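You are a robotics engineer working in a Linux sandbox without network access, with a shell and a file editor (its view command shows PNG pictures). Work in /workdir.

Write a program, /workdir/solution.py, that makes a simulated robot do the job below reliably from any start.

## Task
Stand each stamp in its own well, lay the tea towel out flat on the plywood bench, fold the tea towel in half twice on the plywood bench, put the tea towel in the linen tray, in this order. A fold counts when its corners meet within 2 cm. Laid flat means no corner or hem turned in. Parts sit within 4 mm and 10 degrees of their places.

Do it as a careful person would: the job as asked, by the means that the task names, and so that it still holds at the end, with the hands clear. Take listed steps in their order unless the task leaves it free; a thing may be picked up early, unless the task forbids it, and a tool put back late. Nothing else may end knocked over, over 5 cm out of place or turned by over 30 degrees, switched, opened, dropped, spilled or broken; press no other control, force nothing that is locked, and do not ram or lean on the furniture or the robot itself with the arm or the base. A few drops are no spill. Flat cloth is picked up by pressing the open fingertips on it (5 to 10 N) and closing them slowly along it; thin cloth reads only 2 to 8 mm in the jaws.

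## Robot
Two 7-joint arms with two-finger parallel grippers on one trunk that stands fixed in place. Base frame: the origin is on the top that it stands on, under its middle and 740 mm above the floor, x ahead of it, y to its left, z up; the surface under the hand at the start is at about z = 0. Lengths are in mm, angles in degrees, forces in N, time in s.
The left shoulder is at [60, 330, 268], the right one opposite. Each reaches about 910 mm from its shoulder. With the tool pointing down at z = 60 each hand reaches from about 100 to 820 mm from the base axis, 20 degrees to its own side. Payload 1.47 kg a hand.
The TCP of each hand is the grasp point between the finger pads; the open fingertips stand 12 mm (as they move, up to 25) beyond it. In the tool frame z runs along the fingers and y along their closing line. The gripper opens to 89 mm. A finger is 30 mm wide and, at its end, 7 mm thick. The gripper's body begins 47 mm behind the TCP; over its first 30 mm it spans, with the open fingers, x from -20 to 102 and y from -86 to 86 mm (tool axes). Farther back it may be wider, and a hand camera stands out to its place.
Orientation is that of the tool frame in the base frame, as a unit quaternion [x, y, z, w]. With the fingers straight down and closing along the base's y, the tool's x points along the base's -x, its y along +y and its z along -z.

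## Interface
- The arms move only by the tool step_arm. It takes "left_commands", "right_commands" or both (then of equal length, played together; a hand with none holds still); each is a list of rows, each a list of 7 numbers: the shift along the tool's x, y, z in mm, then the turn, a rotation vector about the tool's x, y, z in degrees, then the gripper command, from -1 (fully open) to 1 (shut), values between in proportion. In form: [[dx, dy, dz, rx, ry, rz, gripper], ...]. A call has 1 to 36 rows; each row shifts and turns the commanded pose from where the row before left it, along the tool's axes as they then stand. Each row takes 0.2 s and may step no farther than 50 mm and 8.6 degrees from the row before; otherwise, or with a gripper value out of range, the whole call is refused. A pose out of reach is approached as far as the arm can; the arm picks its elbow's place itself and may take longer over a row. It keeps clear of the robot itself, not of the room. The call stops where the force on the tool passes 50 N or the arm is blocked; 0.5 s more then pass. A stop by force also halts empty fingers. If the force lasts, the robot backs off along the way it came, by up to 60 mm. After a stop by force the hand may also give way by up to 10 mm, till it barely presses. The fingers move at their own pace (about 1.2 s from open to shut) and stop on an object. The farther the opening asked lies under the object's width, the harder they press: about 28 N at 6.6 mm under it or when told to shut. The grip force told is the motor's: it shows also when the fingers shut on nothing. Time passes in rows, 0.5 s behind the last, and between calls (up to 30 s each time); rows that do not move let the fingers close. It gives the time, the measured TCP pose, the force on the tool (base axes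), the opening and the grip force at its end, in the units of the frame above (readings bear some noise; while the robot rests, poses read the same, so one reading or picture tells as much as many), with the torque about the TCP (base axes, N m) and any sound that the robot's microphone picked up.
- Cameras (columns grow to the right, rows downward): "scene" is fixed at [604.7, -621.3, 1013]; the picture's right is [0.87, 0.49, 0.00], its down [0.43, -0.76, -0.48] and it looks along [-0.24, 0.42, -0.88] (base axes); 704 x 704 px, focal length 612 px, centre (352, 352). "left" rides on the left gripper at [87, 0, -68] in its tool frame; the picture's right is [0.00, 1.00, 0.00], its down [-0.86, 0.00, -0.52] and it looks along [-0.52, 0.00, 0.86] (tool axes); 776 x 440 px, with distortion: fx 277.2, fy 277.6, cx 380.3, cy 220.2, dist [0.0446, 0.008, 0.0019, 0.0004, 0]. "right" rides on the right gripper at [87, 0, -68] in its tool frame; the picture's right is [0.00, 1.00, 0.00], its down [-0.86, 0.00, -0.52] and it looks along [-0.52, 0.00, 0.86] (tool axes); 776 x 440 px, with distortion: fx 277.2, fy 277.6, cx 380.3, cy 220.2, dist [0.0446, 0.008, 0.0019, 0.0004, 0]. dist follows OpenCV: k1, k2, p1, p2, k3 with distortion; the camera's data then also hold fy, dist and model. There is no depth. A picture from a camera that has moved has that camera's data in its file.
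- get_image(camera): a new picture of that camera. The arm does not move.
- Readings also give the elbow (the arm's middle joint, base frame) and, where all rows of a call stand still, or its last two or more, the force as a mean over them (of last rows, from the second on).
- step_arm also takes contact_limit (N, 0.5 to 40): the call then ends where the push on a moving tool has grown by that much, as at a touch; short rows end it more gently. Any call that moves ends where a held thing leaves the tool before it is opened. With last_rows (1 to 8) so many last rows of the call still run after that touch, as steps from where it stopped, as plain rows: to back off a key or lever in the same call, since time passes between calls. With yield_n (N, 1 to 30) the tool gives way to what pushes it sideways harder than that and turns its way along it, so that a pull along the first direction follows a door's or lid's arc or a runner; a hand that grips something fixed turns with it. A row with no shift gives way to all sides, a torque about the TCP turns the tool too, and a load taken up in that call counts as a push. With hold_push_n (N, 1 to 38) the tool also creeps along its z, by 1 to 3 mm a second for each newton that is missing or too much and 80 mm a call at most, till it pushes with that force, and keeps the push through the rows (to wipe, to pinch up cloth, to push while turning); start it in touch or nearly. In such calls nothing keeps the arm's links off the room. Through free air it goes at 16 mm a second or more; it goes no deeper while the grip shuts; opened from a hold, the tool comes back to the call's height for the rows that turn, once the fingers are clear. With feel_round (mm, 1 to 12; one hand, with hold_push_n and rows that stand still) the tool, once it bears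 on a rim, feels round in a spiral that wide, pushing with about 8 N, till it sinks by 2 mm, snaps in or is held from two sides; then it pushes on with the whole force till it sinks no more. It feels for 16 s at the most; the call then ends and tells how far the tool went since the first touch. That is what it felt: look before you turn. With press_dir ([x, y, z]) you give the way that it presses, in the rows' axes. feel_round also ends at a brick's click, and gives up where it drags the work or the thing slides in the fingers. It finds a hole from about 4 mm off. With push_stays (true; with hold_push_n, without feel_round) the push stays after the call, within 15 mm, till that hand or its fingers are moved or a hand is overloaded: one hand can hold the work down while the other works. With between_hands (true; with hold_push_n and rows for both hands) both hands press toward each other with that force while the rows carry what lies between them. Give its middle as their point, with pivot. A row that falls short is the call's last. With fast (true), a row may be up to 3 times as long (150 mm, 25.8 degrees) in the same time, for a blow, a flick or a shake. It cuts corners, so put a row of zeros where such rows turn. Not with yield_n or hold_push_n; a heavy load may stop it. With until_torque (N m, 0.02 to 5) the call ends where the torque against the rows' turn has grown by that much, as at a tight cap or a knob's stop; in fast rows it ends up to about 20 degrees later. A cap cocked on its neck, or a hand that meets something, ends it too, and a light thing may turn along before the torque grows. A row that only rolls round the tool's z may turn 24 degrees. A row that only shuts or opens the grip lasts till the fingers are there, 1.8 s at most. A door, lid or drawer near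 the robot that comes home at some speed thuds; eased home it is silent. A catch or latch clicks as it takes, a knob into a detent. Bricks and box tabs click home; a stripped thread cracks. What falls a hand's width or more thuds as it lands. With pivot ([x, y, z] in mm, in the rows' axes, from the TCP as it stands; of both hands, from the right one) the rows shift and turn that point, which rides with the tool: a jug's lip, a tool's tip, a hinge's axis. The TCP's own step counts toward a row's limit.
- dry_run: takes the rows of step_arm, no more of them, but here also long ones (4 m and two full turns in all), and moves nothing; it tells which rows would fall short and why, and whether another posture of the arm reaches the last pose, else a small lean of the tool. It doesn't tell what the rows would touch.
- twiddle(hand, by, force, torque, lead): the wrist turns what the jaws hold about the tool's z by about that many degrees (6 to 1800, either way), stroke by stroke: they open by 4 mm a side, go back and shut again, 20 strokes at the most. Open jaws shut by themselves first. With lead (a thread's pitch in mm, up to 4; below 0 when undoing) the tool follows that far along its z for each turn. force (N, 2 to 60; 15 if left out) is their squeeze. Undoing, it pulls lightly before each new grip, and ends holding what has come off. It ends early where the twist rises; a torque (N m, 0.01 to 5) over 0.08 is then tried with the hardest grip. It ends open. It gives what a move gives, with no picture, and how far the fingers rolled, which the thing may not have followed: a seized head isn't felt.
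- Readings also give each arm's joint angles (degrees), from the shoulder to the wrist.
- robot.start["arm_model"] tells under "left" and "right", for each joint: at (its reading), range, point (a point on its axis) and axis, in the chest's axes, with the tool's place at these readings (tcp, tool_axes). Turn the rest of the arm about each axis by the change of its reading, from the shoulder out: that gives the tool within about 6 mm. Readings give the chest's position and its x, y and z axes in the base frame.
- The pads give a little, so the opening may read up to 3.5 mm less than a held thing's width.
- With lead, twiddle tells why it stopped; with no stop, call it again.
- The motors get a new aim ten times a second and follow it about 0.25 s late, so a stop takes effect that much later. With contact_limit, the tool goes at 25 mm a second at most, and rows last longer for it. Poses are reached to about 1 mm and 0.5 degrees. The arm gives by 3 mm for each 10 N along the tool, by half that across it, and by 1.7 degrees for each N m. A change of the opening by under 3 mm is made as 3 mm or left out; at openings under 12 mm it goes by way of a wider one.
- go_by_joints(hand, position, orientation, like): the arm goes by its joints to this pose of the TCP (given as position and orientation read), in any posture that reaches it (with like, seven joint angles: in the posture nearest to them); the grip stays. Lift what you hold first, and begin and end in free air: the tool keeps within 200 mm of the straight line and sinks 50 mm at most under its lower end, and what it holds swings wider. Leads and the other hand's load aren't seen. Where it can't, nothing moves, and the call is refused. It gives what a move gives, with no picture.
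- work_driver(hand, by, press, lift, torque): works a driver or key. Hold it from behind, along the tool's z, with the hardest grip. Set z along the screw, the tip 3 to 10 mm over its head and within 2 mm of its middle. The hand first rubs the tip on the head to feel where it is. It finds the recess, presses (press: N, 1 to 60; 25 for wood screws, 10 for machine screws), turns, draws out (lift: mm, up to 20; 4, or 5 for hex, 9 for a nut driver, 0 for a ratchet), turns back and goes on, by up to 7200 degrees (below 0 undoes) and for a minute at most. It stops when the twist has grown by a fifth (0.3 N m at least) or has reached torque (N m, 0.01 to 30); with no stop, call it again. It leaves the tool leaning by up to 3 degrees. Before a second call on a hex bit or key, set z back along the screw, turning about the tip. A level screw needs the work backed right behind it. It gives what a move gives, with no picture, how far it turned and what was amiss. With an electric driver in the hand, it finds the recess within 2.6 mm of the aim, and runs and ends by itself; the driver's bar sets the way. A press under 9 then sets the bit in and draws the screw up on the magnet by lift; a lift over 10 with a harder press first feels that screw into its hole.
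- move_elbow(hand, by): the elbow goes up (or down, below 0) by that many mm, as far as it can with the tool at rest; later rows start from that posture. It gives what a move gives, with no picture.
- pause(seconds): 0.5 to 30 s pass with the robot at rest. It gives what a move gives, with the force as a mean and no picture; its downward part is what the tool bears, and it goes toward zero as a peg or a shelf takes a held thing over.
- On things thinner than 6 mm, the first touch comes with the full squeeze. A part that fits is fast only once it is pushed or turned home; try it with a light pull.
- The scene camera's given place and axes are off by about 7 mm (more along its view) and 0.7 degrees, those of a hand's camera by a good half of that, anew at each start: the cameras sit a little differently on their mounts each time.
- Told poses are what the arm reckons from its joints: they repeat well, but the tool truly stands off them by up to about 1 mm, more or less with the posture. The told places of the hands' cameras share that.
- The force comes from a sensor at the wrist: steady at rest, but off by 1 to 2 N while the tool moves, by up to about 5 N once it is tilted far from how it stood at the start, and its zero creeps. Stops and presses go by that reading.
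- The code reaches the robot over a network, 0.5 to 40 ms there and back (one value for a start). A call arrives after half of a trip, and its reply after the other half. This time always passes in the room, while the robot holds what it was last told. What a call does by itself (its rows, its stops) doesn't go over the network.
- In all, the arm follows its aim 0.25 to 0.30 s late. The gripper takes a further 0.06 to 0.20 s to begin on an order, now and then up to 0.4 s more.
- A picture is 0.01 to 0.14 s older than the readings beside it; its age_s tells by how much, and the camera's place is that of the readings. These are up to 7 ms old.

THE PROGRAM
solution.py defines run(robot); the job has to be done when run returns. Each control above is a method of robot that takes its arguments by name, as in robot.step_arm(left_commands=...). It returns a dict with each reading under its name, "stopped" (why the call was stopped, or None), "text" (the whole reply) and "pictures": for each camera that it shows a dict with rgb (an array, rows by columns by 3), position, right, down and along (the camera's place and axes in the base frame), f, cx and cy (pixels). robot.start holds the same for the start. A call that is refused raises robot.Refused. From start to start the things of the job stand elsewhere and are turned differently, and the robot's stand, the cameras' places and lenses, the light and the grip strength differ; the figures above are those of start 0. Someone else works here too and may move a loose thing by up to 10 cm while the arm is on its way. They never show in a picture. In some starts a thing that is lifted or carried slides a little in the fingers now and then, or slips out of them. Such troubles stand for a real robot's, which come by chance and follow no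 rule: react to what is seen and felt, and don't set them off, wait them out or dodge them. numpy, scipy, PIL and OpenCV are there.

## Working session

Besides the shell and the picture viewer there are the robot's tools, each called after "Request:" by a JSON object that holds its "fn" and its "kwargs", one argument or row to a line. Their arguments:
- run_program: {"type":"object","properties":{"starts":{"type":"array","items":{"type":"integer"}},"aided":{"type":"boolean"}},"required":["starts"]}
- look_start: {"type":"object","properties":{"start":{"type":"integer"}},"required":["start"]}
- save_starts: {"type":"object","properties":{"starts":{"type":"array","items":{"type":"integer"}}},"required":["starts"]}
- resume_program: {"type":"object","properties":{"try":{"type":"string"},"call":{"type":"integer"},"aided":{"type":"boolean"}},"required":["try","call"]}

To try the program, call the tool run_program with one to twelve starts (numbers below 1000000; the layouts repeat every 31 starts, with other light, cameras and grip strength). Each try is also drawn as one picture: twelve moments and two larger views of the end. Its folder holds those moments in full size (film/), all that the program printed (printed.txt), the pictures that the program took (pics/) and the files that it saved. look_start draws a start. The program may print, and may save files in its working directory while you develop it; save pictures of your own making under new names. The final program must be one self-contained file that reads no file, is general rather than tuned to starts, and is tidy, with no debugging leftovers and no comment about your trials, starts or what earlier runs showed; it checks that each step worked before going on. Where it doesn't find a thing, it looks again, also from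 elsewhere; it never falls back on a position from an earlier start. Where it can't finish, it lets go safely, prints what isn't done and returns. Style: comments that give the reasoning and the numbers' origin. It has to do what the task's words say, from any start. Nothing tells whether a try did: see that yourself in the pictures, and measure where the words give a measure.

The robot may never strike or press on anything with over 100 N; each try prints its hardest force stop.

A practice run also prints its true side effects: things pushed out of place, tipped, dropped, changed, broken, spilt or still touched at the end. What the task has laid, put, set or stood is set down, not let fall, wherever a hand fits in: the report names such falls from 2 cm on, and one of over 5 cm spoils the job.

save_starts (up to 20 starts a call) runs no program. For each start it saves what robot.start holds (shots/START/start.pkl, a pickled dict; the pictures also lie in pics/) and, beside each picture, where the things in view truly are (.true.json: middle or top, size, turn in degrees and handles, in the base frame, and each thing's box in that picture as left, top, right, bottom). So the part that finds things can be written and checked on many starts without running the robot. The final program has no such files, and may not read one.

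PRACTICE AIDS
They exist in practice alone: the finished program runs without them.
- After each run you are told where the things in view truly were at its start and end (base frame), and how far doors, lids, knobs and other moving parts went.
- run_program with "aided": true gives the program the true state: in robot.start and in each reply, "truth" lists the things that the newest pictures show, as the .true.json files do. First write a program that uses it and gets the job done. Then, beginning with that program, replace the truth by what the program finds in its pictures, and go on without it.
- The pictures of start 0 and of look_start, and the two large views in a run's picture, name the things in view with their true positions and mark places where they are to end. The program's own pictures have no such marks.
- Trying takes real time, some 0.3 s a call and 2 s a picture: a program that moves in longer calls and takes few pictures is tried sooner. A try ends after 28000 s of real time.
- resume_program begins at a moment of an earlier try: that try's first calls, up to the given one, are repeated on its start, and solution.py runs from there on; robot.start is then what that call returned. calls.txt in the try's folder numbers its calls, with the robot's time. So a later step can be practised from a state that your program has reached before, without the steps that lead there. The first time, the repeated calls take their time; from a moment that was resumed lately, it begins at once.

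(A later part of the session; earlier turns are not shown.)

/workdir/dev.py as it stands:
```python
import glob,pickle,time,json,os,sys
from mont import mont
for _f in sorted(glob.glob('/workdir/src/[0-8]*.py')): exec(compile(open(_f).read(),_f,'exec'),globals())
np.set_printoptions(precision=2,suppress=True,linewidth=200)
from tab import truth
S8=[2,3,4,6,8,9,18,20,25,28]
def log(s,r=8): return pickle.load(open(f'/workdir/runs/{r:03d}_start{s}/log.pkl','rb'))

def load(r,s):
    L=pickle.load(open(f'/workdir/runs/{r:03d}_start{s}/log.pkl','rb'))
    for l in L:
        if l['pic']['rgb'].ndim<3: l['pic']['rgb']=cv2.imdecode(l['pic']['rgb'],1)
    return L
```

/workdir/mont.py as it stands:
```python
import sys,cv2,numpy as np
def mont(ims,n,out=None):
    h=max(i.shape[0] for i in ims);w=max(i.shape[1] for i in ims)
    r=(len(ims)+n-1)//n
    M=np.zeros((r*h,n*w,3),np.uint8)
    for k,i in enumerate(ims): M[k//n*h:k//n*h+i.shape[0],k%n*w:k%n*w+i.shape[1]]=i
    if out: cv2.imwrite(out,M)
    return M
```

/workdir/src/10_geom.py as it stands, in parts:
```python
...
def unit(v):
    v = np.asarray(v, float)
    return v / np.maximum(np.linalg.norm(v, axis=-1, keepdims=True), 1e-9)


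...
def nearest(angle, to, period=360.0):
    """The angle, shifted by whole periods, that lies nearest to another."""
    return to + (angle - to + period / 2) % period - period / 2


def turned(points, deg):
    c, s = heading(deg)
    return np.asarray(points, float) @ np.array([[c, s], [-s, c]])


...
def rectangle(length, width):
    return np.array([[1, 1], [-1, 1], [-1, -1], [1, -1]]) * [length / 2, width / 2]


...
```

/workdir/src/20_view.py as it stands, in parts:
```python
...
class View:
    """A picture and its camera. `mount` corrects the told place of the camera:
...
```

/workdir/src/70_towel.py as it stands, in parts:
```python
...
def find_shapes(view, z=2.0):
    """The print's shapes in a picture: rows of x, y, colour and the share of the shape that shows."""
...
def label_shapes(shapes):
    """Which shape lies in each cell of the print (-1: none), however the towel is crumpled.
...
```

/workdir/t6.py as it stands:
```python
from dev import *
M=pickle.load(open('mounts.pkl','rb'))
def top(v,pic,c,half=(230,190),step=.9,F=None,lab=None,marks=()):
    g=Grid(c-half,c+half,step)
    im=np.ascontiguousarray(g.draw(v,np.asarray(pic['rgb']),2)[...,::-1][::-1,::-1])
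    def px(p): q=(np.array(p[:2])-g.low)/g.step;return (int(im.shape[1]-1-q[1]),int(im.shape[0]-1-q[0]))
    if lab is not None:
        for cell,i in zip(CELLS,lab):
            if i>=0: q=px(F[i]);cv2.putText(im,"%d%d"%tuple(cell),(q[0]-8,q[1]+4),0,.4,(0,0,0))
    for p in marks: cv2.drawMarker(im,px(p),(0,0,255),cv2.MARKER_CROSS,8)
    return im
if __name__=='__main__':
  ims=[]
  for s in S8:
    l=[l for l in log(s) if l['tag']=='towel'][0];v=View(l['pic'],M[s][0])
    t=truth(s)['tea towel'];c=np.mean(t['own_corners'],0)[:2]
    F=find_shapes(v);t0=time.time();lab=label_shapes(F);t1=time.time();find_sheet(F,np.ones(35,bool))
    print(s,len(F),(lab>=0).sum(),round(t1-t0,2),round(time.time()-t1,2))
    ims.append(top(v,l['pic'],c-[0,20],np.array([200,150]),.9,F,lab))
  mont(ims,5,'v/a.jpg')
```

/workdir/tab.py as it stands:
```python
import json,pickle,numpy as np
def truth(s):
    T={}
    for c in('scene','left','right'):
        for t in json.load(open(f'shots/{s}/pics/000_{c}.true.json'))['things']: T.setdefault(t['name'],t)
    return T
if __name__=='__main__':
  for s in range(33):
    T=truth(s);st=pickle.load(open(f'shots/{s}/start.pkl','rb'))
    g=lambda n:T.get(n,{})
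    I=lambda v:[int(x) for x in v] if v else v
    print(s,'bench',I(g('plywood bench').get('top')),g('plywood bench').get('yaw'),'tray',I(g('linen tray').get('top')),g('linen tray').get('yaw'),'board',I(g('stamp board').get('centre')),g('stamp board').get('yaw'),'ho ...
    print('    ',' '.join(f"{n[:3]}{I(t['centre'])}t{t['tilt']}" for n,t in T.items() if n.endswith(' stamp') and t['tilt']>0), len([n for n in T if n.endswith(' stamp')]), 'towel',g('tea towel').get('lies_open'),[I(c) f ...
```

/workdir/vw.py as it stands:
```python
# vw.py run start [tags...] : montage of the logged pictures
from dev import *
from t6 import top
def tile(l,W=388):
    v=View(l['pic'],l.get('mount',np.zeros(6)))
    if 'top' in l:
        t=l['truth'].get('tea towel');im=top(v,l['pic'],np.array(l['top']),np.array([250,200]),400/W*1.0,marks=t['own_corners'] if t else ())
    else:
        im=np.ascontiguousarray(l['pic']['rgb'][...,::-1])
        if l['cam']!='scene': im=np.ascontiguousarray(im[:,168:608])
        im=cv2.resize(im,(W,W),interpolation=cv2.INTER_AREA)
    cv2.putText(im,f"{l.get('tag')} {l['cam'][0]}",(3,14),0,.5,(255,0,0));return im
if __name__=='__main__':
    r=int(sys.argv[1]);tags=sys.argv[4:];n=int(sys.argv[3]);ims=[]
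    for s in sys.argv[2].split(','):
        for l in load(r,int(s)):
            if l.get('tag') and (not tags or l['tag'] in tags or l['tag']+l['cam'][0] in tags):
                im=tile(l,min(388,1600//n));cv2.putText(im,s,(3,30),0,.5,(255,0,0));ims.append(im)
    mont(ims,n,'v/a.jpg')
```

```bash
cd /workdir && for s in 6 25 9; do echo == $s; tail -n 12 runs/012_start$s/notes.txt | cut -c1-330; done
```

```text
== 6
     t 70.0 #24 l[ 163.1   94.1   31.2 -270.    -0.     0.1    0. ] w3.2 F[ 0.8 -0.3  1.2] r[ 165.6 -153.8   32.8 -269.6    8.4    5.2    0. ] w2.4 F[ 0.7 -0.1  2.1] 
     pic 7 left
  TRUTH laid (0.7, 30.0, [[222, -189, 13], [458, -170, 1], [472, 113, 29], [162, 96, 11]])
     t 71.7 #26 l[ 162.7   94.4   31.5 -270.    -0.1    0.2   45. ] w44.4 F[0.3 0.2 0.2] r[ 165.5 -153.6   32.9 -269.7    8.5    5.2   45. ] w44.4 F[0.6 0.6 0.1] 
     pic 8 left
  TRUTH open (0.71, 30.0, [[225, -190, 14], [458, -170, 1], [473, 112, 29], [171, 95, 4]])
     t 73.9 #28 l[ 162.7   94.5  156.7 -270.    -0.1    0.3   45. ] w44.4 F[-0.1  0.1 -0.1] r[ 168.6 -148.3  157.5 -269.7    8.5    5.2   45. ] w44.4 F[0.5 0.2 0.2] 
     t 75.8 #29 l[ 177.2   95.7  167.8 -263.7   -0.2    0.5   89. ] w54.8 F[ 0.2 -0.1  0. ] r[ 180.5 -168.   175.8 -263.2    7.7    5.    89. ] w55.5 F[0.6 0.2 0.1] stopped in row 3 (left hand): the arm was blocked (upper arm on something outside); the commanded pose is now the measured one
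     pic 9 scene
  TRUTH trouble (0.74, 29.0, [[225, -192, 11], [458, -170, 1], [473, 112, 29], [164, 91, 9]])
     pic 10 left
  TRUTH trouble (0.74, 29.0, [[225, -192, 11], [458, -170, 1], [473, 112, 29], [164, 91, 9]])
== 25
     pic 6 left
  TRUTH pinched (0.43, 44.0, [[531, -247, 1], [497, -156, 17], [241, -113, 1], [264, -241, 22]])
     t 48.5 #20 l[ 245.8   47.9   35.9 -168.7    0.    -0.1    0. ] w2.3 F[ 0.1 -0.4  0.2] 
     t 50.1 #21 l[ 245.6   48.3   35.5 -168.7    0.    -0.2   45. ] w45.2 F[ 0.  -0.3  0.2] 
     pic 7 left
  TRUTH open (0.65, 35.0, [[526, -239, 1], [495, -27, 1], [209, 36, 2], [253, -244, 8]])
     t 52.3 #23 l[ 245.7   48.5  160.1 -168.7    0.    -0.2   45. ] w45.2 F[0. 0. 0.] 
     t 53.2 #24 l[ 253.1   61.9  168.7 -169.9    0.5   -0.6   89. ] w57.1 F[0.1 0.  0.1] r[ 340.  -430.3  399.8 -179.9    0.    -0.2   89. ] w88.8 F[ 0.2  0.4 -0.3] stopped in row 2 (left hand): the arm was blocked (forearm on something outside); the commanded pose is now the measured one
     pic 8 scene
  TRUTH trouble (0.65, 35.0, [[526, -239, 1], [495, -27, 1], [209, 36, 2], [253, -244, 8]])
     pic 9 left
  TRUTH trouble (0.65, 35.0, [[526, -239, 1], [495, -27, 1], [209, 36, 2], [253, -244, 8]])
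== 9
     t 108.4 #45 l[ 537.7  110.3   49.5 -265.1   -0.    -0.    25. ] w25.1 F[ 0.  -0.3  0.6] 
     t 111.8 #46 r[ 561.  -162.6   49.4 -265.1    0.     0.    25. ] w24.8 F[ 0.1  0.  -0.2] 
     t 113.2 #47 l[ 537.7  110.2   26.6 -265.1   -0.    -0.    25. ] w25.7 F[-0.4  0.   2.9] r[ 561.1 -162.7   26.6 -265.1    0.     0.    25. ] w24.8 F[-0.5 -0.8  3. ] 
     t 114.4 #48 l[ 538.5  110.2   26.9 -265.1    0.     0.    25. ] w25.7 F[-1.5  0.4  6.3] r[ 561.4 -162.7   26.6 -265.1    0.1    0.1   25. ] w25.1 F[-1.5 -0.7  8.2] 
     t 116.0 #49 l[ 538.4  109.5   26.4 -265.1    0.2    0.     0. ] w1.6 F[-2.   0.1  8.2] r[ 561.2 -162.7   26.3 -264.9    0.     0.     0. ] w1.9 F[-1.6 -0.5  7.9] 
     pic 13 left
  TRUTH pinched (0.71, 29.0, [[265, 137, 1], [537, 120, 15], [563, -183, 15], [354, -152, 2]])
     t 121.5 #51 l[ 215.2  106.2  425.3 -269.6   -0.1    0.2    0. ] w1.6 F[ 0.1  0.1 -0.1] r[ 217.3 -166.   423.8 -270.4    0.     0.6    0. ] w1.9 F[-0.6 -0.3 -0.6] stopped in row 24 (right hand): the arm was blocked (upper arm on something outside); the commanded pose is now the measured one
     pic 14 scene
  TRUTH trouble (0.1, 415.0, [[211, 149, 1], [216, 116, 414], [217, -187, 413], [245, -152, 1]])
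     pic 15 left
  TRUTH trouble (0.1, 415.0, [[211, 149, 1], [216, 116, 414], [216, -187, 413], [245, -152, 1]])
```

```bash
cd /workdir && python3 -c "
from dev import *
import pickle
st=pickle.load(open('shots/0/start.pkl','rb'))
for h in ('left','right'):
    m=st['arm_model'][h]
    print(h, type(m))
    if isinstance(m,dict):
        for k,v in m.items(): print(' ',k,v)
for s in (6,25,9):
    L=load(12,s)
    print('==',s)
    for l in L:
        if l.get('tag'):
            n=l['now'];print(l['tag'],l['cam'],*[ (h[0],n[h+'_position'],n[h+'_elbow'],n[h+'_joint angles']) for h in ('left','right')][:1 if s!=9 else 2])
" | cut -c1-420
```

```text
left <class 'dict'>
  at [-28.58, -17.34, 8.94, 129.48, 2.9, 67.68, 158.8]
  range [[-175.0, 175.0], [-116.0, 118.0], [-175.0, 175.0], [-3.0, 181.0], [-175.0, 175.0], [-95.0, 178.0], [-175.0, 175.0]]
  point [[60.0, 330.0, 0.0], [60.0, 330.0, 0.0], [-16.7, 288.2, 279.7], [30.7, 304.7, 295.2], [355.0, 426.0, 236.7], [355.0, 426.0, 236.7], [426.0, 453.3, 139.8]]
  axis [[0.0, 0.0, -1.0], [-0.4784, 0.8781, 0.0], [0.2617, 0.1426, -0.9545], [-0.3424, 0.9384, 0.0463], [-0.8629, -0.3335, 0.3797], [-0.3607, 0.9327, -0.0005], [-0.0004, 0.0004, 1.0]]
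  slides [False, False, False, False, False, False, False]
  tcp [426.0, 453.3, -10.0]
  tool_axes [[-1.0, 0.001, -0.0004], [0.001, 1.0, -0.0004], [0.0004, -0.0004, -1.0]]
right <class 'dict'>
  at [37.37, -10.68, 1.91, 117.72, 0.38, 72.98, -140.82]
  range [[-175.0, 175.0], [-116.0, 118.0], [-175.0, 175.0], [-3.0, 181.0], [-175.0, 175.0], [-95.0, 178.0], [-175.0, 175.0]]
  point [[60.0, -330.0, 0.0], [60.0, -330.0, 0.0], [16.8, -363.0, 288.0], [56.7, -330.3, 297.7], [328.0, -108.9, 271.4], [328.0, -108.9, 271.4], [386.9, -60.9, 174.3]]
  axis [[0.0, 0.0, 1.0], [-0.607, 0.7947, 0.0], [-0.1473, -0.1125, 0.9827], [-0.6327, 0.7744, -0.0062], [0.7416, 0.6035, -0.2931], [-0.6312, 0.7756, 0.0001], [-0.0004, -0.0002, -1.0]]
  slides [False, False, False, False, False, False, False]
  tcp [386.9, -61.0, 24.6]
  tool_axes [[-1.0, 0.0007, 0.0004], [0.0007, 1.0, -0.0002], [-0.0004, -0.0002, -1.0]]
== 6
S left ('l', [400.1, -124.8, 349.7], [208.8, 143.8, 447.1], [42.4, 45.5, 44.0, 35.1, -38.1, 120.6, 154.2])
pinched left ('l', [163.7, -177.0, 27.2], [211.8, 180.9, 477.1], [34.0, 38.1, 47.4, 115.1, -40.5, 44.7, 113.5])
laid left ('l', [161.9, 95.5, 33.3], [232.9, 454.1, 477.1], [-49.7, 46.4, 99.9, 166.0, -67.4, 50.2, 21.8])
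open left ('l', [161.8, 95.4, 32.5], [233.2, 452.9, 476.9], [-49.6, 46.3, 99.6, 166.0, -67.6, 50.0, 21.9])
trouble scene ('l', [177.2, 95.7, 167.8], [217.0, 519.0, 436.9], [-59.8, 61.6, 129.4, 157.3, -43.7, 77.2, 18.5])
trouble left ('l', [177.2, 95.7, 167.8], [217.0, 519.0, 436.9], [-59.8, 61.6, 129.4, 157.3, -43.7, 77.2, 18.5])
== 25
S left ('l', [399.0, -124.5, 349.6], [209.0, 141.9, 445.0], [42.7, 46.0, 45.1, 34.4, -39.4, 121.3, 154.3])
pinched left ('l', [273.6, -91.6, 26.9], [265.0, 271.1, 476.0], [3.6, 40.1, 60.8, 124.6, -51.5, 45.9, 109.5])
open left ('l', [245.3, 49.3, 34.1], [194.9, 365.2, 531.0], [-36.6, 25.6, 86.1, 152.9, -48.1, 35.6, 102.8])
trouble scene ('l', [253.1, 61.9, 168.7], [183.0, 470.0, 501.0], [-62.4, 43.3, 122.6, 146.8, -39.7, 66.7, 97.5])
trouble left ('l', [253.1, 61.9, 168.7], [183.0, 470.0, 501.0], [-62.4, 43.3, 122.6, 146.8, -39.7, 66.7, 97.5])
== 9
S left ('l', [400.0, -125.3, 350.4], [199.1, 137.9, 448.1], [48.9, 43.4, 24.4, 34.0, -25.2, 118.7, 149.5]) ('r', [340.0, -430.2, 400.7], [-53.0, -312.0, 542.9], [-11.6, -32.7, -5.2, 117.9, -2.8, 94.9, -16.3])
pinched left ('l', [315.8, -14.7, 27.6], [164.0, 256.2, 537.0], [24.5, 15.9, 27.5, 137.6, -15.0, 28.5, 92.2]) ('r', [340.1, -430.1, 400.7], [-53.0, -312.0, 542.9], [-11.6, -32.7, -5.2, 117.9, -2.8, 94.9, -16.3])
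open left ('l', [246.5, 112.4, 34.8], [43.0, 309.0, 564.2], [22.7, -10.2, 29.8, 165.4, 11.6, 24.6, 69.2]) ('r', [340.1, -430.1, 400.7], [-53.0, -312.0, 542.9], [-11.6, -32.7, -5.2, 117.9, -2.8, 94.9, -16.3])
U left ('l', [399.5, -125.5, 348.6], [200.9, 140.0, 448.1], [47.2, 43.6, 28.9, 34.8, -27.9, 118.7, 150.9]) ('r', [340.0, -430.2, 400.7], [-53.0, -312.0, 542.9], [-11.6, -32.7, -5.2, 117.9, -2.8, 94.9, -16.3])
pinched left ('l', [557.2, -95.6, 30.0], [269.9, 180.9, 418.1], [33.5, 49.8, 10.0, 77.3, -9.4, 53.4, 53.9]) ('r', [311.7, -129.4, 28.1], [87.9, -296.0, 562.1], [-1.6, -2.4, 41.2, 159.7, 3.3, 21.7, 27.9])
laid left ('l', [266.7, 101.9, 33.0], [74.0, 308.1, 565.0], [38.8, -5.2, 9.6, 162.1, 1.7, 23.0, 136.8]) ('r', [265.7, -162.5, 31.8], [30.9, -316.9, 563.8], [18.6, -13.8, 24.9, 170.0, 14.8, 23.1, -60.7])
open left ('l', [266.6, 101.5, 35.0], [72.1, 309.0, 565.1], [38.9, -5.6, 9.6, 162.1, 1.8, 23.4, 136.7]) ('r', [265.5, -161.8, 33.1], [28.9, -318.1, 564.0], [18.9, -14.2, 24.7, 170.2, 15.3, 23.1, -60.8])
C1 left ('l', [431.6, -75.2, 347.8], [178.1, 177.1, 494.0], [52.6, 30.3, -0.5, 54.7, -10.1, 107.5, 140.1]) ('r', [339.5, -428.7, 400.4], [-48.8, -290.0, 542.0], [-20.0, -33.1, 0.6, 118.5, -0.1, 94.4, -19.4])
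pinched left ('l', [538.4, 109.5, 26.4], [195.2, 185.2, 490.1], [55.0, 32.8, -31.8, 114.3, 26.4, 40.1, -78.4]) ('r', [561.2, -162.7, 26.3], [256.9, -336.1, 491.1], [-9.1, 32.2, 28.9, 114.0, -23.8, 39.7, 119.6])
trouble scene ('l', [215.2, 106.2, 425.3], [30.0, 459.0, 535.0], [72.8, -36.3, -10.2, 115.4, -6.1, 100.6, -26.2]) ('r', [217.3, -166.0, 423.8], [-136.1, -287.0, 488.0], [-6.5, -51.5, 23.1, 118.6, 19.2, 110.0, 105.3])
trouble left ('l', [215.2, 106.2, 425.3], [30.0, 459.0, 535.0], [72.8, -36.3, -10.2, 115.4, -6.1, 100.6, -26.2]) ('r', [217.3, -166.0, 423.8], [-136.1, -287.0, 488.0], [-6.5, -51.5, 23.1, 118.6, 19.2, 110.0, 105.3])
```

```bash
cd /workdir && python3 -c "
from dev import *
ims=[]
for s in (6,25,9):
    L=load(12,s)
    l=[l for l in L if l.get('tag')=='trouble' and l['cam']=='scene'][0]
    ims.append(np.ascontiguousarray(l['pic']['rgb'][...,::-1]))
mont([cv2.resize(i,(600,600)) for i in ims],3,'v/a.jpg')
"
```

```text
(no output)
```

View /workdir/v/a.jpg

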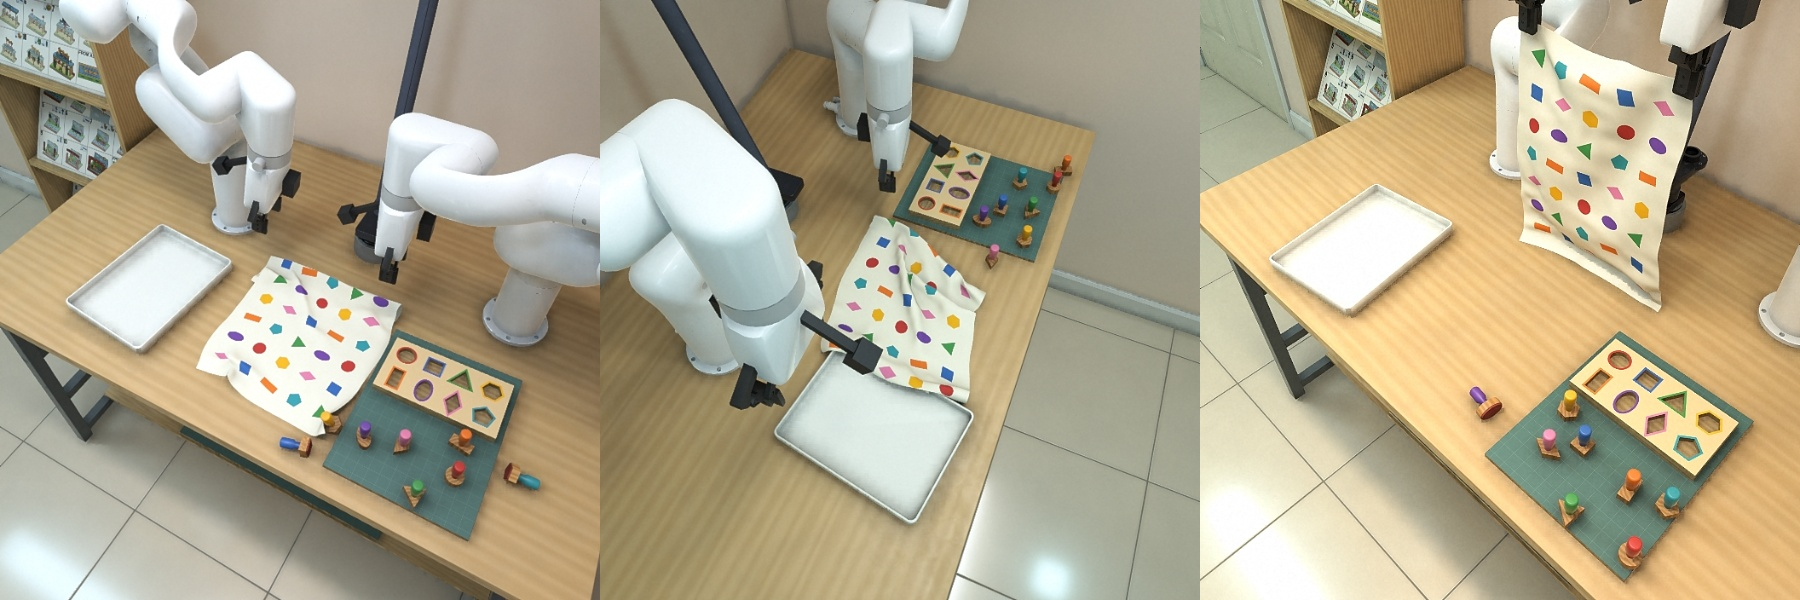

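```bash
cd /workdir && for s in 18 2; do echo == $s; grep -B3 -E "TRUTH pinched" runs/012_start$s/notes.txt | grep -v pic | grep -v '^--' | cut -c1-235 | sed 's/  */ /g' | awk 'NR%3!=1' ; grep -E "TRUTH C" runs/012_start$s/notes.txt; done; python3 vw.py 12 18,2 5 pinched C2
```

```text
== 18
 t 55.8 #20 l[ 452.5 -64.1 27.7 -178.1 0.2 0.2 0. ] w10.3 F[0.7 0.3 6.8] r[ 201.5 -71.1 27.5 -178.3 0. 0. 0. ] w2.8 F[-0.7 -0.4 7.3] 
 TRUTH pinched (0.38, 53.0, [[462, -26, 1], [424, 63, 18], [155, 42, 1], [189, -61, 0]])
 t 95.6 #37 l[ 464.8 134.7 25.9 -267.4 0.1 0.1 0. ] w0.0 F[-1.5 -0.3 6.7] r[ 477.4 -135.2 26.6 -267.2 0. 0. 0. ] w1.6 F[-1.5 1. 6.2] 
 TRUTH pinched (0.76, 17.0, [[243, 164, 11], [474, 146, 1], [485, -149, 1], [256, -137, 2]])
 t 121.8 #50 l[ 470.7 133.7 26. -267. 0.2 0. 0. ] w0.0 F[-1.8 -0.1 6.7] r[ 484.7 -137. 26.2 -266.8 -0.2 -0.2 0. ] w0.0 F[-1.9 -1.3 8.5] 
 TRUTH pinched (0.77, 18.0, [[246, 165, 12], [479, 147, 1], [497, -155, 1], [256, -137, 2]])
 t 147.1 #63 l[ 477.7 133.4 26. -267.6 0.3 0. 0. ] w0.0 F[-1.9 0.2 6.8] r[ 492.9 -136.6 26.6 -267.6 -0.1 -0.1 0. ] w1.6 F[-0.1 -0.3 5.5] 
 TRUTH pinched (0.77, 17.0, [[250, 166, 12], [486, 146, 1], [502, -155, 1], [260, -136, 2]])
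 t 176.7 #76 l[ 277.2 123.3 26.9 -267.2 -0.1 -0.2 0. ] w2.3 F[-1. 0.3 5.6] r[ 289.9 -141.5 26.6 -266.9 0.2 -0.1 0. ] w4.4 F[-1. -0.3 6.2] 
 TRUTH pinched (0.72, 19.0, [[271, 166, 2], [476, 148, 1], [485, -162, 2], [276, -136, 2]])
 t 215.9 #92 l[ 490.5 -9.8 28.4 -182.6 -7.8 0.1 0. ] w6.9 F[-0.3 0.3 6.6] r[314.2 1. 27.9 -3.2 -7.7 0.4 0. ] w2.1 F[-1.7 -1.2 8.4] 
 TRUTH pinched (0.47, 19.0, [[485, 163, 1], [518, 120, 1], [497, -154, 1], [485, -123, 1]])
 t 248.9 #107 r[320. -57.2 28.5 -90.2 0.1 0.1 0. ] w4.4 F[-0.7 -1.2 7.9] 
 TRUTH pinched (0.27, 28.0, [[468, 66, 1], [505, 29, 1], [506, 8, 1], [514, -22, 12]])
  TRUTH C1 (0.79, 16.0, [[233, 166, 12], [468, 151, 1], [488, -160, 2], [248, -136, 2]])
  TRUTH C2 (0.77, 17.0, [[242, 164, 11], [476, 148, 1], [487, -157, 1], [256, -137, 2]])
  TRUTH C2 (0.78, 18.0, [[245, 165, 12], [483, 148, 1], [497, -156, 2], [257, -137, 2]])
  TRUTH C2 (0.78, 18.0, [[249, 166, 12], [487, 147, 1], [498, -157, 1], [260, -136, 2]])
== 2
 t 43.7 #18 l[ 177.5 -9.9 27.2 -148.3 -0.2 0.3 0. ] w2.7 F[ 0.6 -1.1 5.5] 
 TRUTH pinched (0.42, 44.0, [[482, -33, 2], [425, 41, 37], [171, -31, 1], [229, -141, 1]])
 t 75.1 #32 l[ 450.5 -53. 27.9 -161.4 0.2 0.5 0. ] w6.1 F[ 0.1 -0.6 6. ] r[ 212.4 -131.9 26.6 -161.2 0.2 0.3 0. ] w3.0 F[ 1.5 -1.4 6.2] 
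 TRUTH pinched (0.59, 23.0, [[485, -39, 7], [385, 119, 1], [89, 99, 1], [209, -122, 0]])
 t 112.7 #49 l[ 512.3 146.4 39.7 -221.2 0.1 0.1 0. ] w1.9 F[-0.2 -2.1 7.1] r[ 529.1 -139.7 28.3 -311.2 0.2 -0.1 0. ] w0.0 F[0.2 0.2 0.2] 
 TRUTH pinched (0.77, 23.0, [[290, 172, 4], [515, 144, 17], [536, -149, 3], [291, -137, 2]])
 t 138.7 #62 l[ 515.3 143.3 44.4 -266.9 -0.3 0.2 0. ] w24.3 F[ 0. -0.2 0.1] r[ 530.6 -130.7 36.6 -266.8 0.2 0.1 0. ] w0.0 F[ 0.3 -0.3 0.5] stopped in row 1 (left hand): the held thing left the tool; the com
 TRUTH pinched (0.77, 19.0, [[290, 172, 4], [521, 147, 16], [534, -150, 4], [291, -137, 2]])
 t 164.4 #75 l[ 316.7 128.4 27.3 -266.9 -0.2 -0.2 0. ] w1.5 F[-0.3 -1.5 5.4] r[ 330.2 -134.9 25.8 -266.8 0.2 -0.2 0. ] w2.3 F[-0.5 -0.3 5.5] 
 TRUTH pinched (0.71, 24.0, [[312, 173, 6], [512, 146, 24], [528, -149, 4], [313, -135, 2]])
 t 199.6 #91 l[ 502.9 -13. 27.3 -181.8 -7.6 -0.1 0. ] w2.3 F[ 0.3 -1.1 6.9] r[327.3 -5.3 28. -2.1 -7.8 0.1 0. ] w3.4 F[-0.7 -1.1 7.9] 
 TRUTH pinched (0.45, 29.0, [[444, 152, 1], [510, 122, 7], [507, -152, 4], [495, -123, 1]])
 t 231.0 #106 r[295.2 -49.6 28.8 -90. -0.1 -0.1 0. ] w2.7 F[-1.5 0.7 7.2] 
 TRUTH pinched (0.26, 33.0, [[453, 62, 1], [488, 19, 11], [493, -1, 2], [471, -12, 1]])
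  TRUTH C1 (0.76, 23.0, [[287, 170, 3], [513, 148, 23], [538, -151, 5], [291, -138, 2]])
  TRUTH C2 (0.77, 19.0, [[290, 172, 4], [520, 149, 19], [534, -150, 4], [291, -137, 2]])
  TRUTH C2 (0.77, 19.0, [[290, 172, 4], [521, 149, 18], [534, -150, 4], [291, -137, 2]])
```

View /workdir/v/a.jpg

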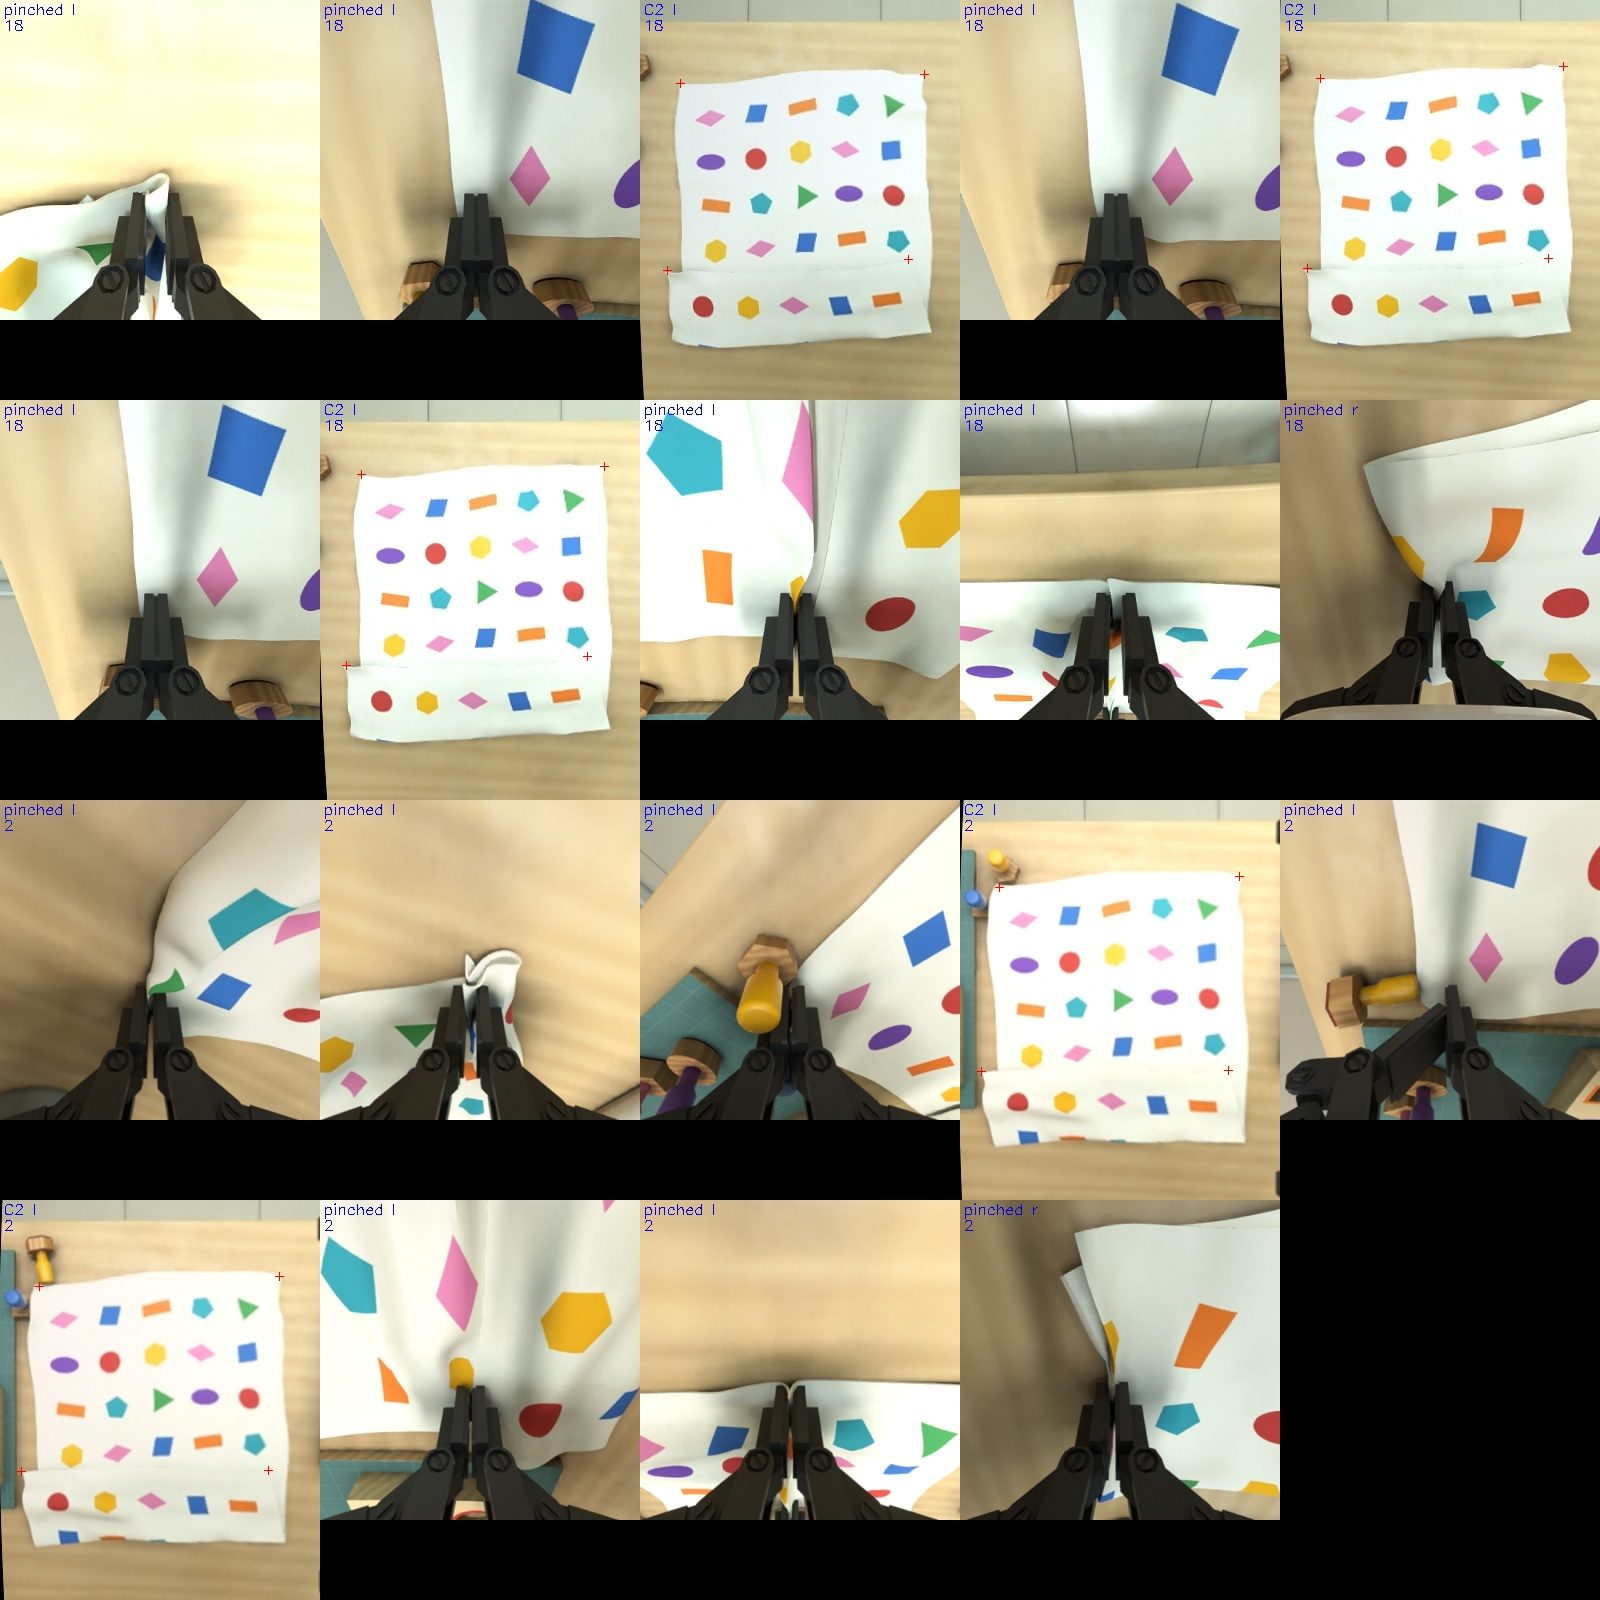

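```bash
cd /workdir && cat t6.py | head -20; python3 -c "
from dev import *
print({k:v for k,v in truth(18)['tea towel'].items()})
for r,s in ((12,18),(12,2),(12,9),(11,18),(11,2),(11,9),(11,6),(11,25)):
  try: L=load(r,s)
  except Exception as e: continue
  for l in L:
    if 'top' in l and l['truth'].get('tea towel') and l['truth']['tea towel']['lies_open']>.7:
        v=View(l['pic'],l['mount']);F=find_shapes(v,2.0);lab=label_shapes(F)
        P=np.full((35,2),np.nan);ok=(lab>=0)&(F[lab,3]>.7);P[ok]=F[lab[ok],:2];P=P.reshape(7,5,2)
        du=np.linalg.norm(np.diff(P,axis=0),axis=-1);dv=np.linalg.norm(np.diff(P,axis=1),axis=-1)
        c=np.array(l['truth']['tea towel']['own_corners']);out=[]
        for i,(cc,rr) in enumerate(((0,0),(6,0),(6,4),(0,4))):
            a=P[cc,rr];u=unit(a-P[cc+(1 if cc==0 else -1),rr]);w=unit(a-P[cc,rr+(1 if rr==0 else -1)])
            if c[i,2]<3 and np.isfinite(u+w).all(): out.append((i,np.round([(c[i,:2]-a)@u,(c[i,:2]-a)@w],1).tolist()))
        print(r,s,l['tag'],l['truth']['tea towel']['lies_open'],np.round(np.nanmedian(du,axis=1),1),np.round(np.nanmedian(dv,axis=0),1),out)
" 2>&1 | grep -v Warn | cut -c1-400
```

```text
from dev import *
M=pickle.load(open('mounts.pkl','rb'))
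def top(v,pic,c,half=(230,190),step=.9,F=None,lab=None,marks=()):
    g=Grid(c-half,c+half,step)
    im=np.ascontiguousarray(g.draw(v,np.asarray(pic['rgb']),2)[...,::-1][::-1,::-1])
    def px(p): q=(np.array(p[:2])-g.low)/g.step;return (int(im.shape[1]-1-q[1]),int(im.shape[0]-1-q[0]))
    if lab is not None:
        for cell,i in zip(CELLS,lab):
            if i>=0: q=px(F[i]);cv2.putText(im,"%d%d"%tuple(cell),(q[0]-8,q[1]+4),0,.4,(0,0,0))
    for p in marks: cv2.drawMarker(im,px(p),(0,0,255),cv2.MARKER_CROSS,8)
    return im
if __name__=='__main__':
  ims=[]
  for s in S8:
    l=[l for l in log(s) if l['tag']=='towel'][0];v=View(l['pic'],M[s][0])
    t=truth(s)['tea towel'];c=np.mean(t['own_corners'],0)[:2]
    F=find_shapes(v);t0=time.time();lab=label_shapes(F);t1=time.time();find_sheet(F,np.ones(35,bool))
    print(s,len(F),(lab>=0).sum(),round(t1-t0,2),round(time.time()-t1,2))
    ims.append(top(v,l['pic'],c-[0,20],np.array([200,150]),.9,F,lab))
  mont(ims,5,'v/a.jpg')
{'name': 'tea towel', 'centre': [305.0, -7.0, 13.0], 'corners': [[479.0, -58.0, 8.0], [397.0, 105.0, 4.0], [150.0, 77.0, 14.0], [179.0, -109.0, 4.0]], 'top_z': 55.0, 'own_corners': [[455.0, -4.0, 1.0], [418.0, 79.0, 29.0], [155.0, 42.0, 1.0], [188.0, -67.0, 1.0]], 'lies_open': 0.4, 'box': [223, 334, 368, 432]}
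12 18 C1 0.79 [ nan  nan  nan 56.9 56.2 56.1] [56.5 57.2 57.4 57.3] [(1, [39.7, 35.0]), (2, [47.5, 45.2])]
12 18 C2 0.77 [ nan  nan  nan 56.4 55.9 56.4] [56.5 57.  56.4 57.1] [(1, [43.1, 32.1]), (2, [38.2, 41.0])]
12 18 C2 0.78 [ nan  nan  nan 56.8 56.4 56.7] [56.7 57.  56.5 57. ] [(1, [45.3, 32.8]), (2, [43.2, 43.1])]
12 18 C2 0.78 [ nan  nan  nan 56.7 56.1 56.8] [57.  57.  56.4 57.4] [(1, [45.3, 31.7]), (2, [42.4, 42.3])]
12 2 C1 0.76 [ nan  nan  nan 56.9 56.9 56.6] [55.3 56.8 55.9 56.5] []
12 2 C2 0.77 [ nan  nan  nan 57.  57.3 56.2] [57.4 57.7 57.3 56.9] []
12 2 C2 0.77 [ nan  nan  nan 57.  57.2 56.6] [57.2 57.5 57.1 56.8] []
12 9 C1 0.72 [ nan  nan  nan 56.4 55.9 56.8] [55.5 57.7 57.5 57.3] []
11 18 C1 0.77 [ nan  nan  nan 56.8 55.8 56.3] [56.3 57.1 56.8 57.1] [(1, [41.1, 35.0]), (2, [47.2, 45.7])]
11 18 C2 0.88 [60.5 57.1 57.6 57.1 56.9 57. ] [57.7 57.9 57.4 57. ] [(0, [-2.6, 43.3]), (1, [35.3, 21.2]), (2, [44.1, 37.7]), (3, [-3.9, 24.8])]
11 18 C2 0.92 [57.7 57.1 57.4 56.2 57.  57.3] [57.7 57.6 57.3 57. ] [(0, [52.8, 47.1]), (1, [-17.8, 28.8]), (2, [-2.1, 12.4])]
```

```bash
cd /workdir && python3 -c "
from dev import *
for s in range(31):
    T=truth(s);b=[t for n,t in T.items() if 'holder' in n][0];tr=T['linen tray'];p=lambda t:np.array(t.get('top') or t['centre'])
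    st=np.array([p(t) for n,t in T.items() if n.endswith(' stamp')])
    ty=nearest(tr['yaw']+90,0,180);cs=turned(rectangle(285,215),ty)+p(tr)[:2]
    print(s,'b',np.int32(p(b)[:2]+[70,0]),'tray',np.int32(p(tr)[:2]),int(ty),'ymax',int(cs[:,1].max()),'stamp ymin',int(st[:,1].min()),end=' | ' if s%2==0 else '\n')
"
```

```text
0 b [406 305] tray [ 386 -426] 21 ymax -274 stamp ymin 161 | 1 b [456 355] tray [ 459 -359] 25 ymax -201 stamp ymin 205
2 b [406 305] tray [ 420 -326] -9 ymax -197 stamp ymin 145 | 3 b [406 205] tray [ 370 -462] -9 ymax -333 stamp ymin 60
4 b [456 255] tray [ 439 -366] -4 ymax -248 stamp ymin 145 | 5 b [406 305] tray [ 386 -414] -12 ymax -279 stamp ymin 209
6 b [356 255] tray [ 335 -369] -6 ymax -247 stamp ymin 74 | 7 b [456 205] tray [ 483 -491] 5 ymax -371 stamp ymin 57
8 b [456 255] tray [ 418 -377] -23 ymax -222 stamp ymin 64 | 9 b [456 255] tray [ 469 -347] 8 ymax -220 stamp ymin 70
10 b [406 205] tray [ 375 -453] 23 ymax -298 stamp ymin 51 | 11 b [456 255] tray [ 411 -422] 12 ymax -287 stamp ymin 62
12 b [356 255] tray [ 301 -426] 27 ymax -265 stamp ymin 95 | 13 b [456 255] tray [ 428 -390] 14 ymax -251 stamp ymin 113
14 b [456 305] tray [ 456 -316] 4 ymax -198 stamp ymin 145 | 15 b [456 255] tray [ 441 -463] 16 ymax -320 stamp ymin 83
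16 b [456 255] tray [ 458 -445] 14 ymax -306 stamp ymin 108 | 17 b [456 205] tray [ 437 -484] -1 ymax -374 stamp ymin 44
18 b [356 355] tray [ 315 -377] 11 ymax -244 stamp ymin 199 | 19 b [406 305] tray [ 395 -401] 22 ymax -247 stamp ymin 129
20 b [456 255] tray [ 418 -323] -15 ymax -182 stamp ymin 109 | 21 b [456 255] tray [ 416 -408] -12 ymax -273 stamp ymin 107
22 b [456 355] tray [ 410 -373] -10 ymax -242 stamp ymin 200 | 23 b [406 205] tray [ 358 -465] 2 ymax -352 stamp ymin 51
24 b [456 255] tray [ 419 -474] 31 ymax -308 stamp ymin 72 | 25 b [406 205] tray [ 397 -365] -9 ymax -236 stamp ymin 50
26 b [406 305] tray [ 357 -434] 7 ymax -309 stamp ymin 151 | 27 b [456 355] tray [ 445 -329] -24 ymax -172 stamp ymin 169
28 b [406 255] tray [ 372 -340] 25 ymax -182 stamp ymin 95 | 29 b [406 305] tray [ 408 -337] 23 ymax -182 stamp ymin 125
30 b [456 305] tray [ 447 -416] 11 ymax -283 stamp ymin 115 | 
```

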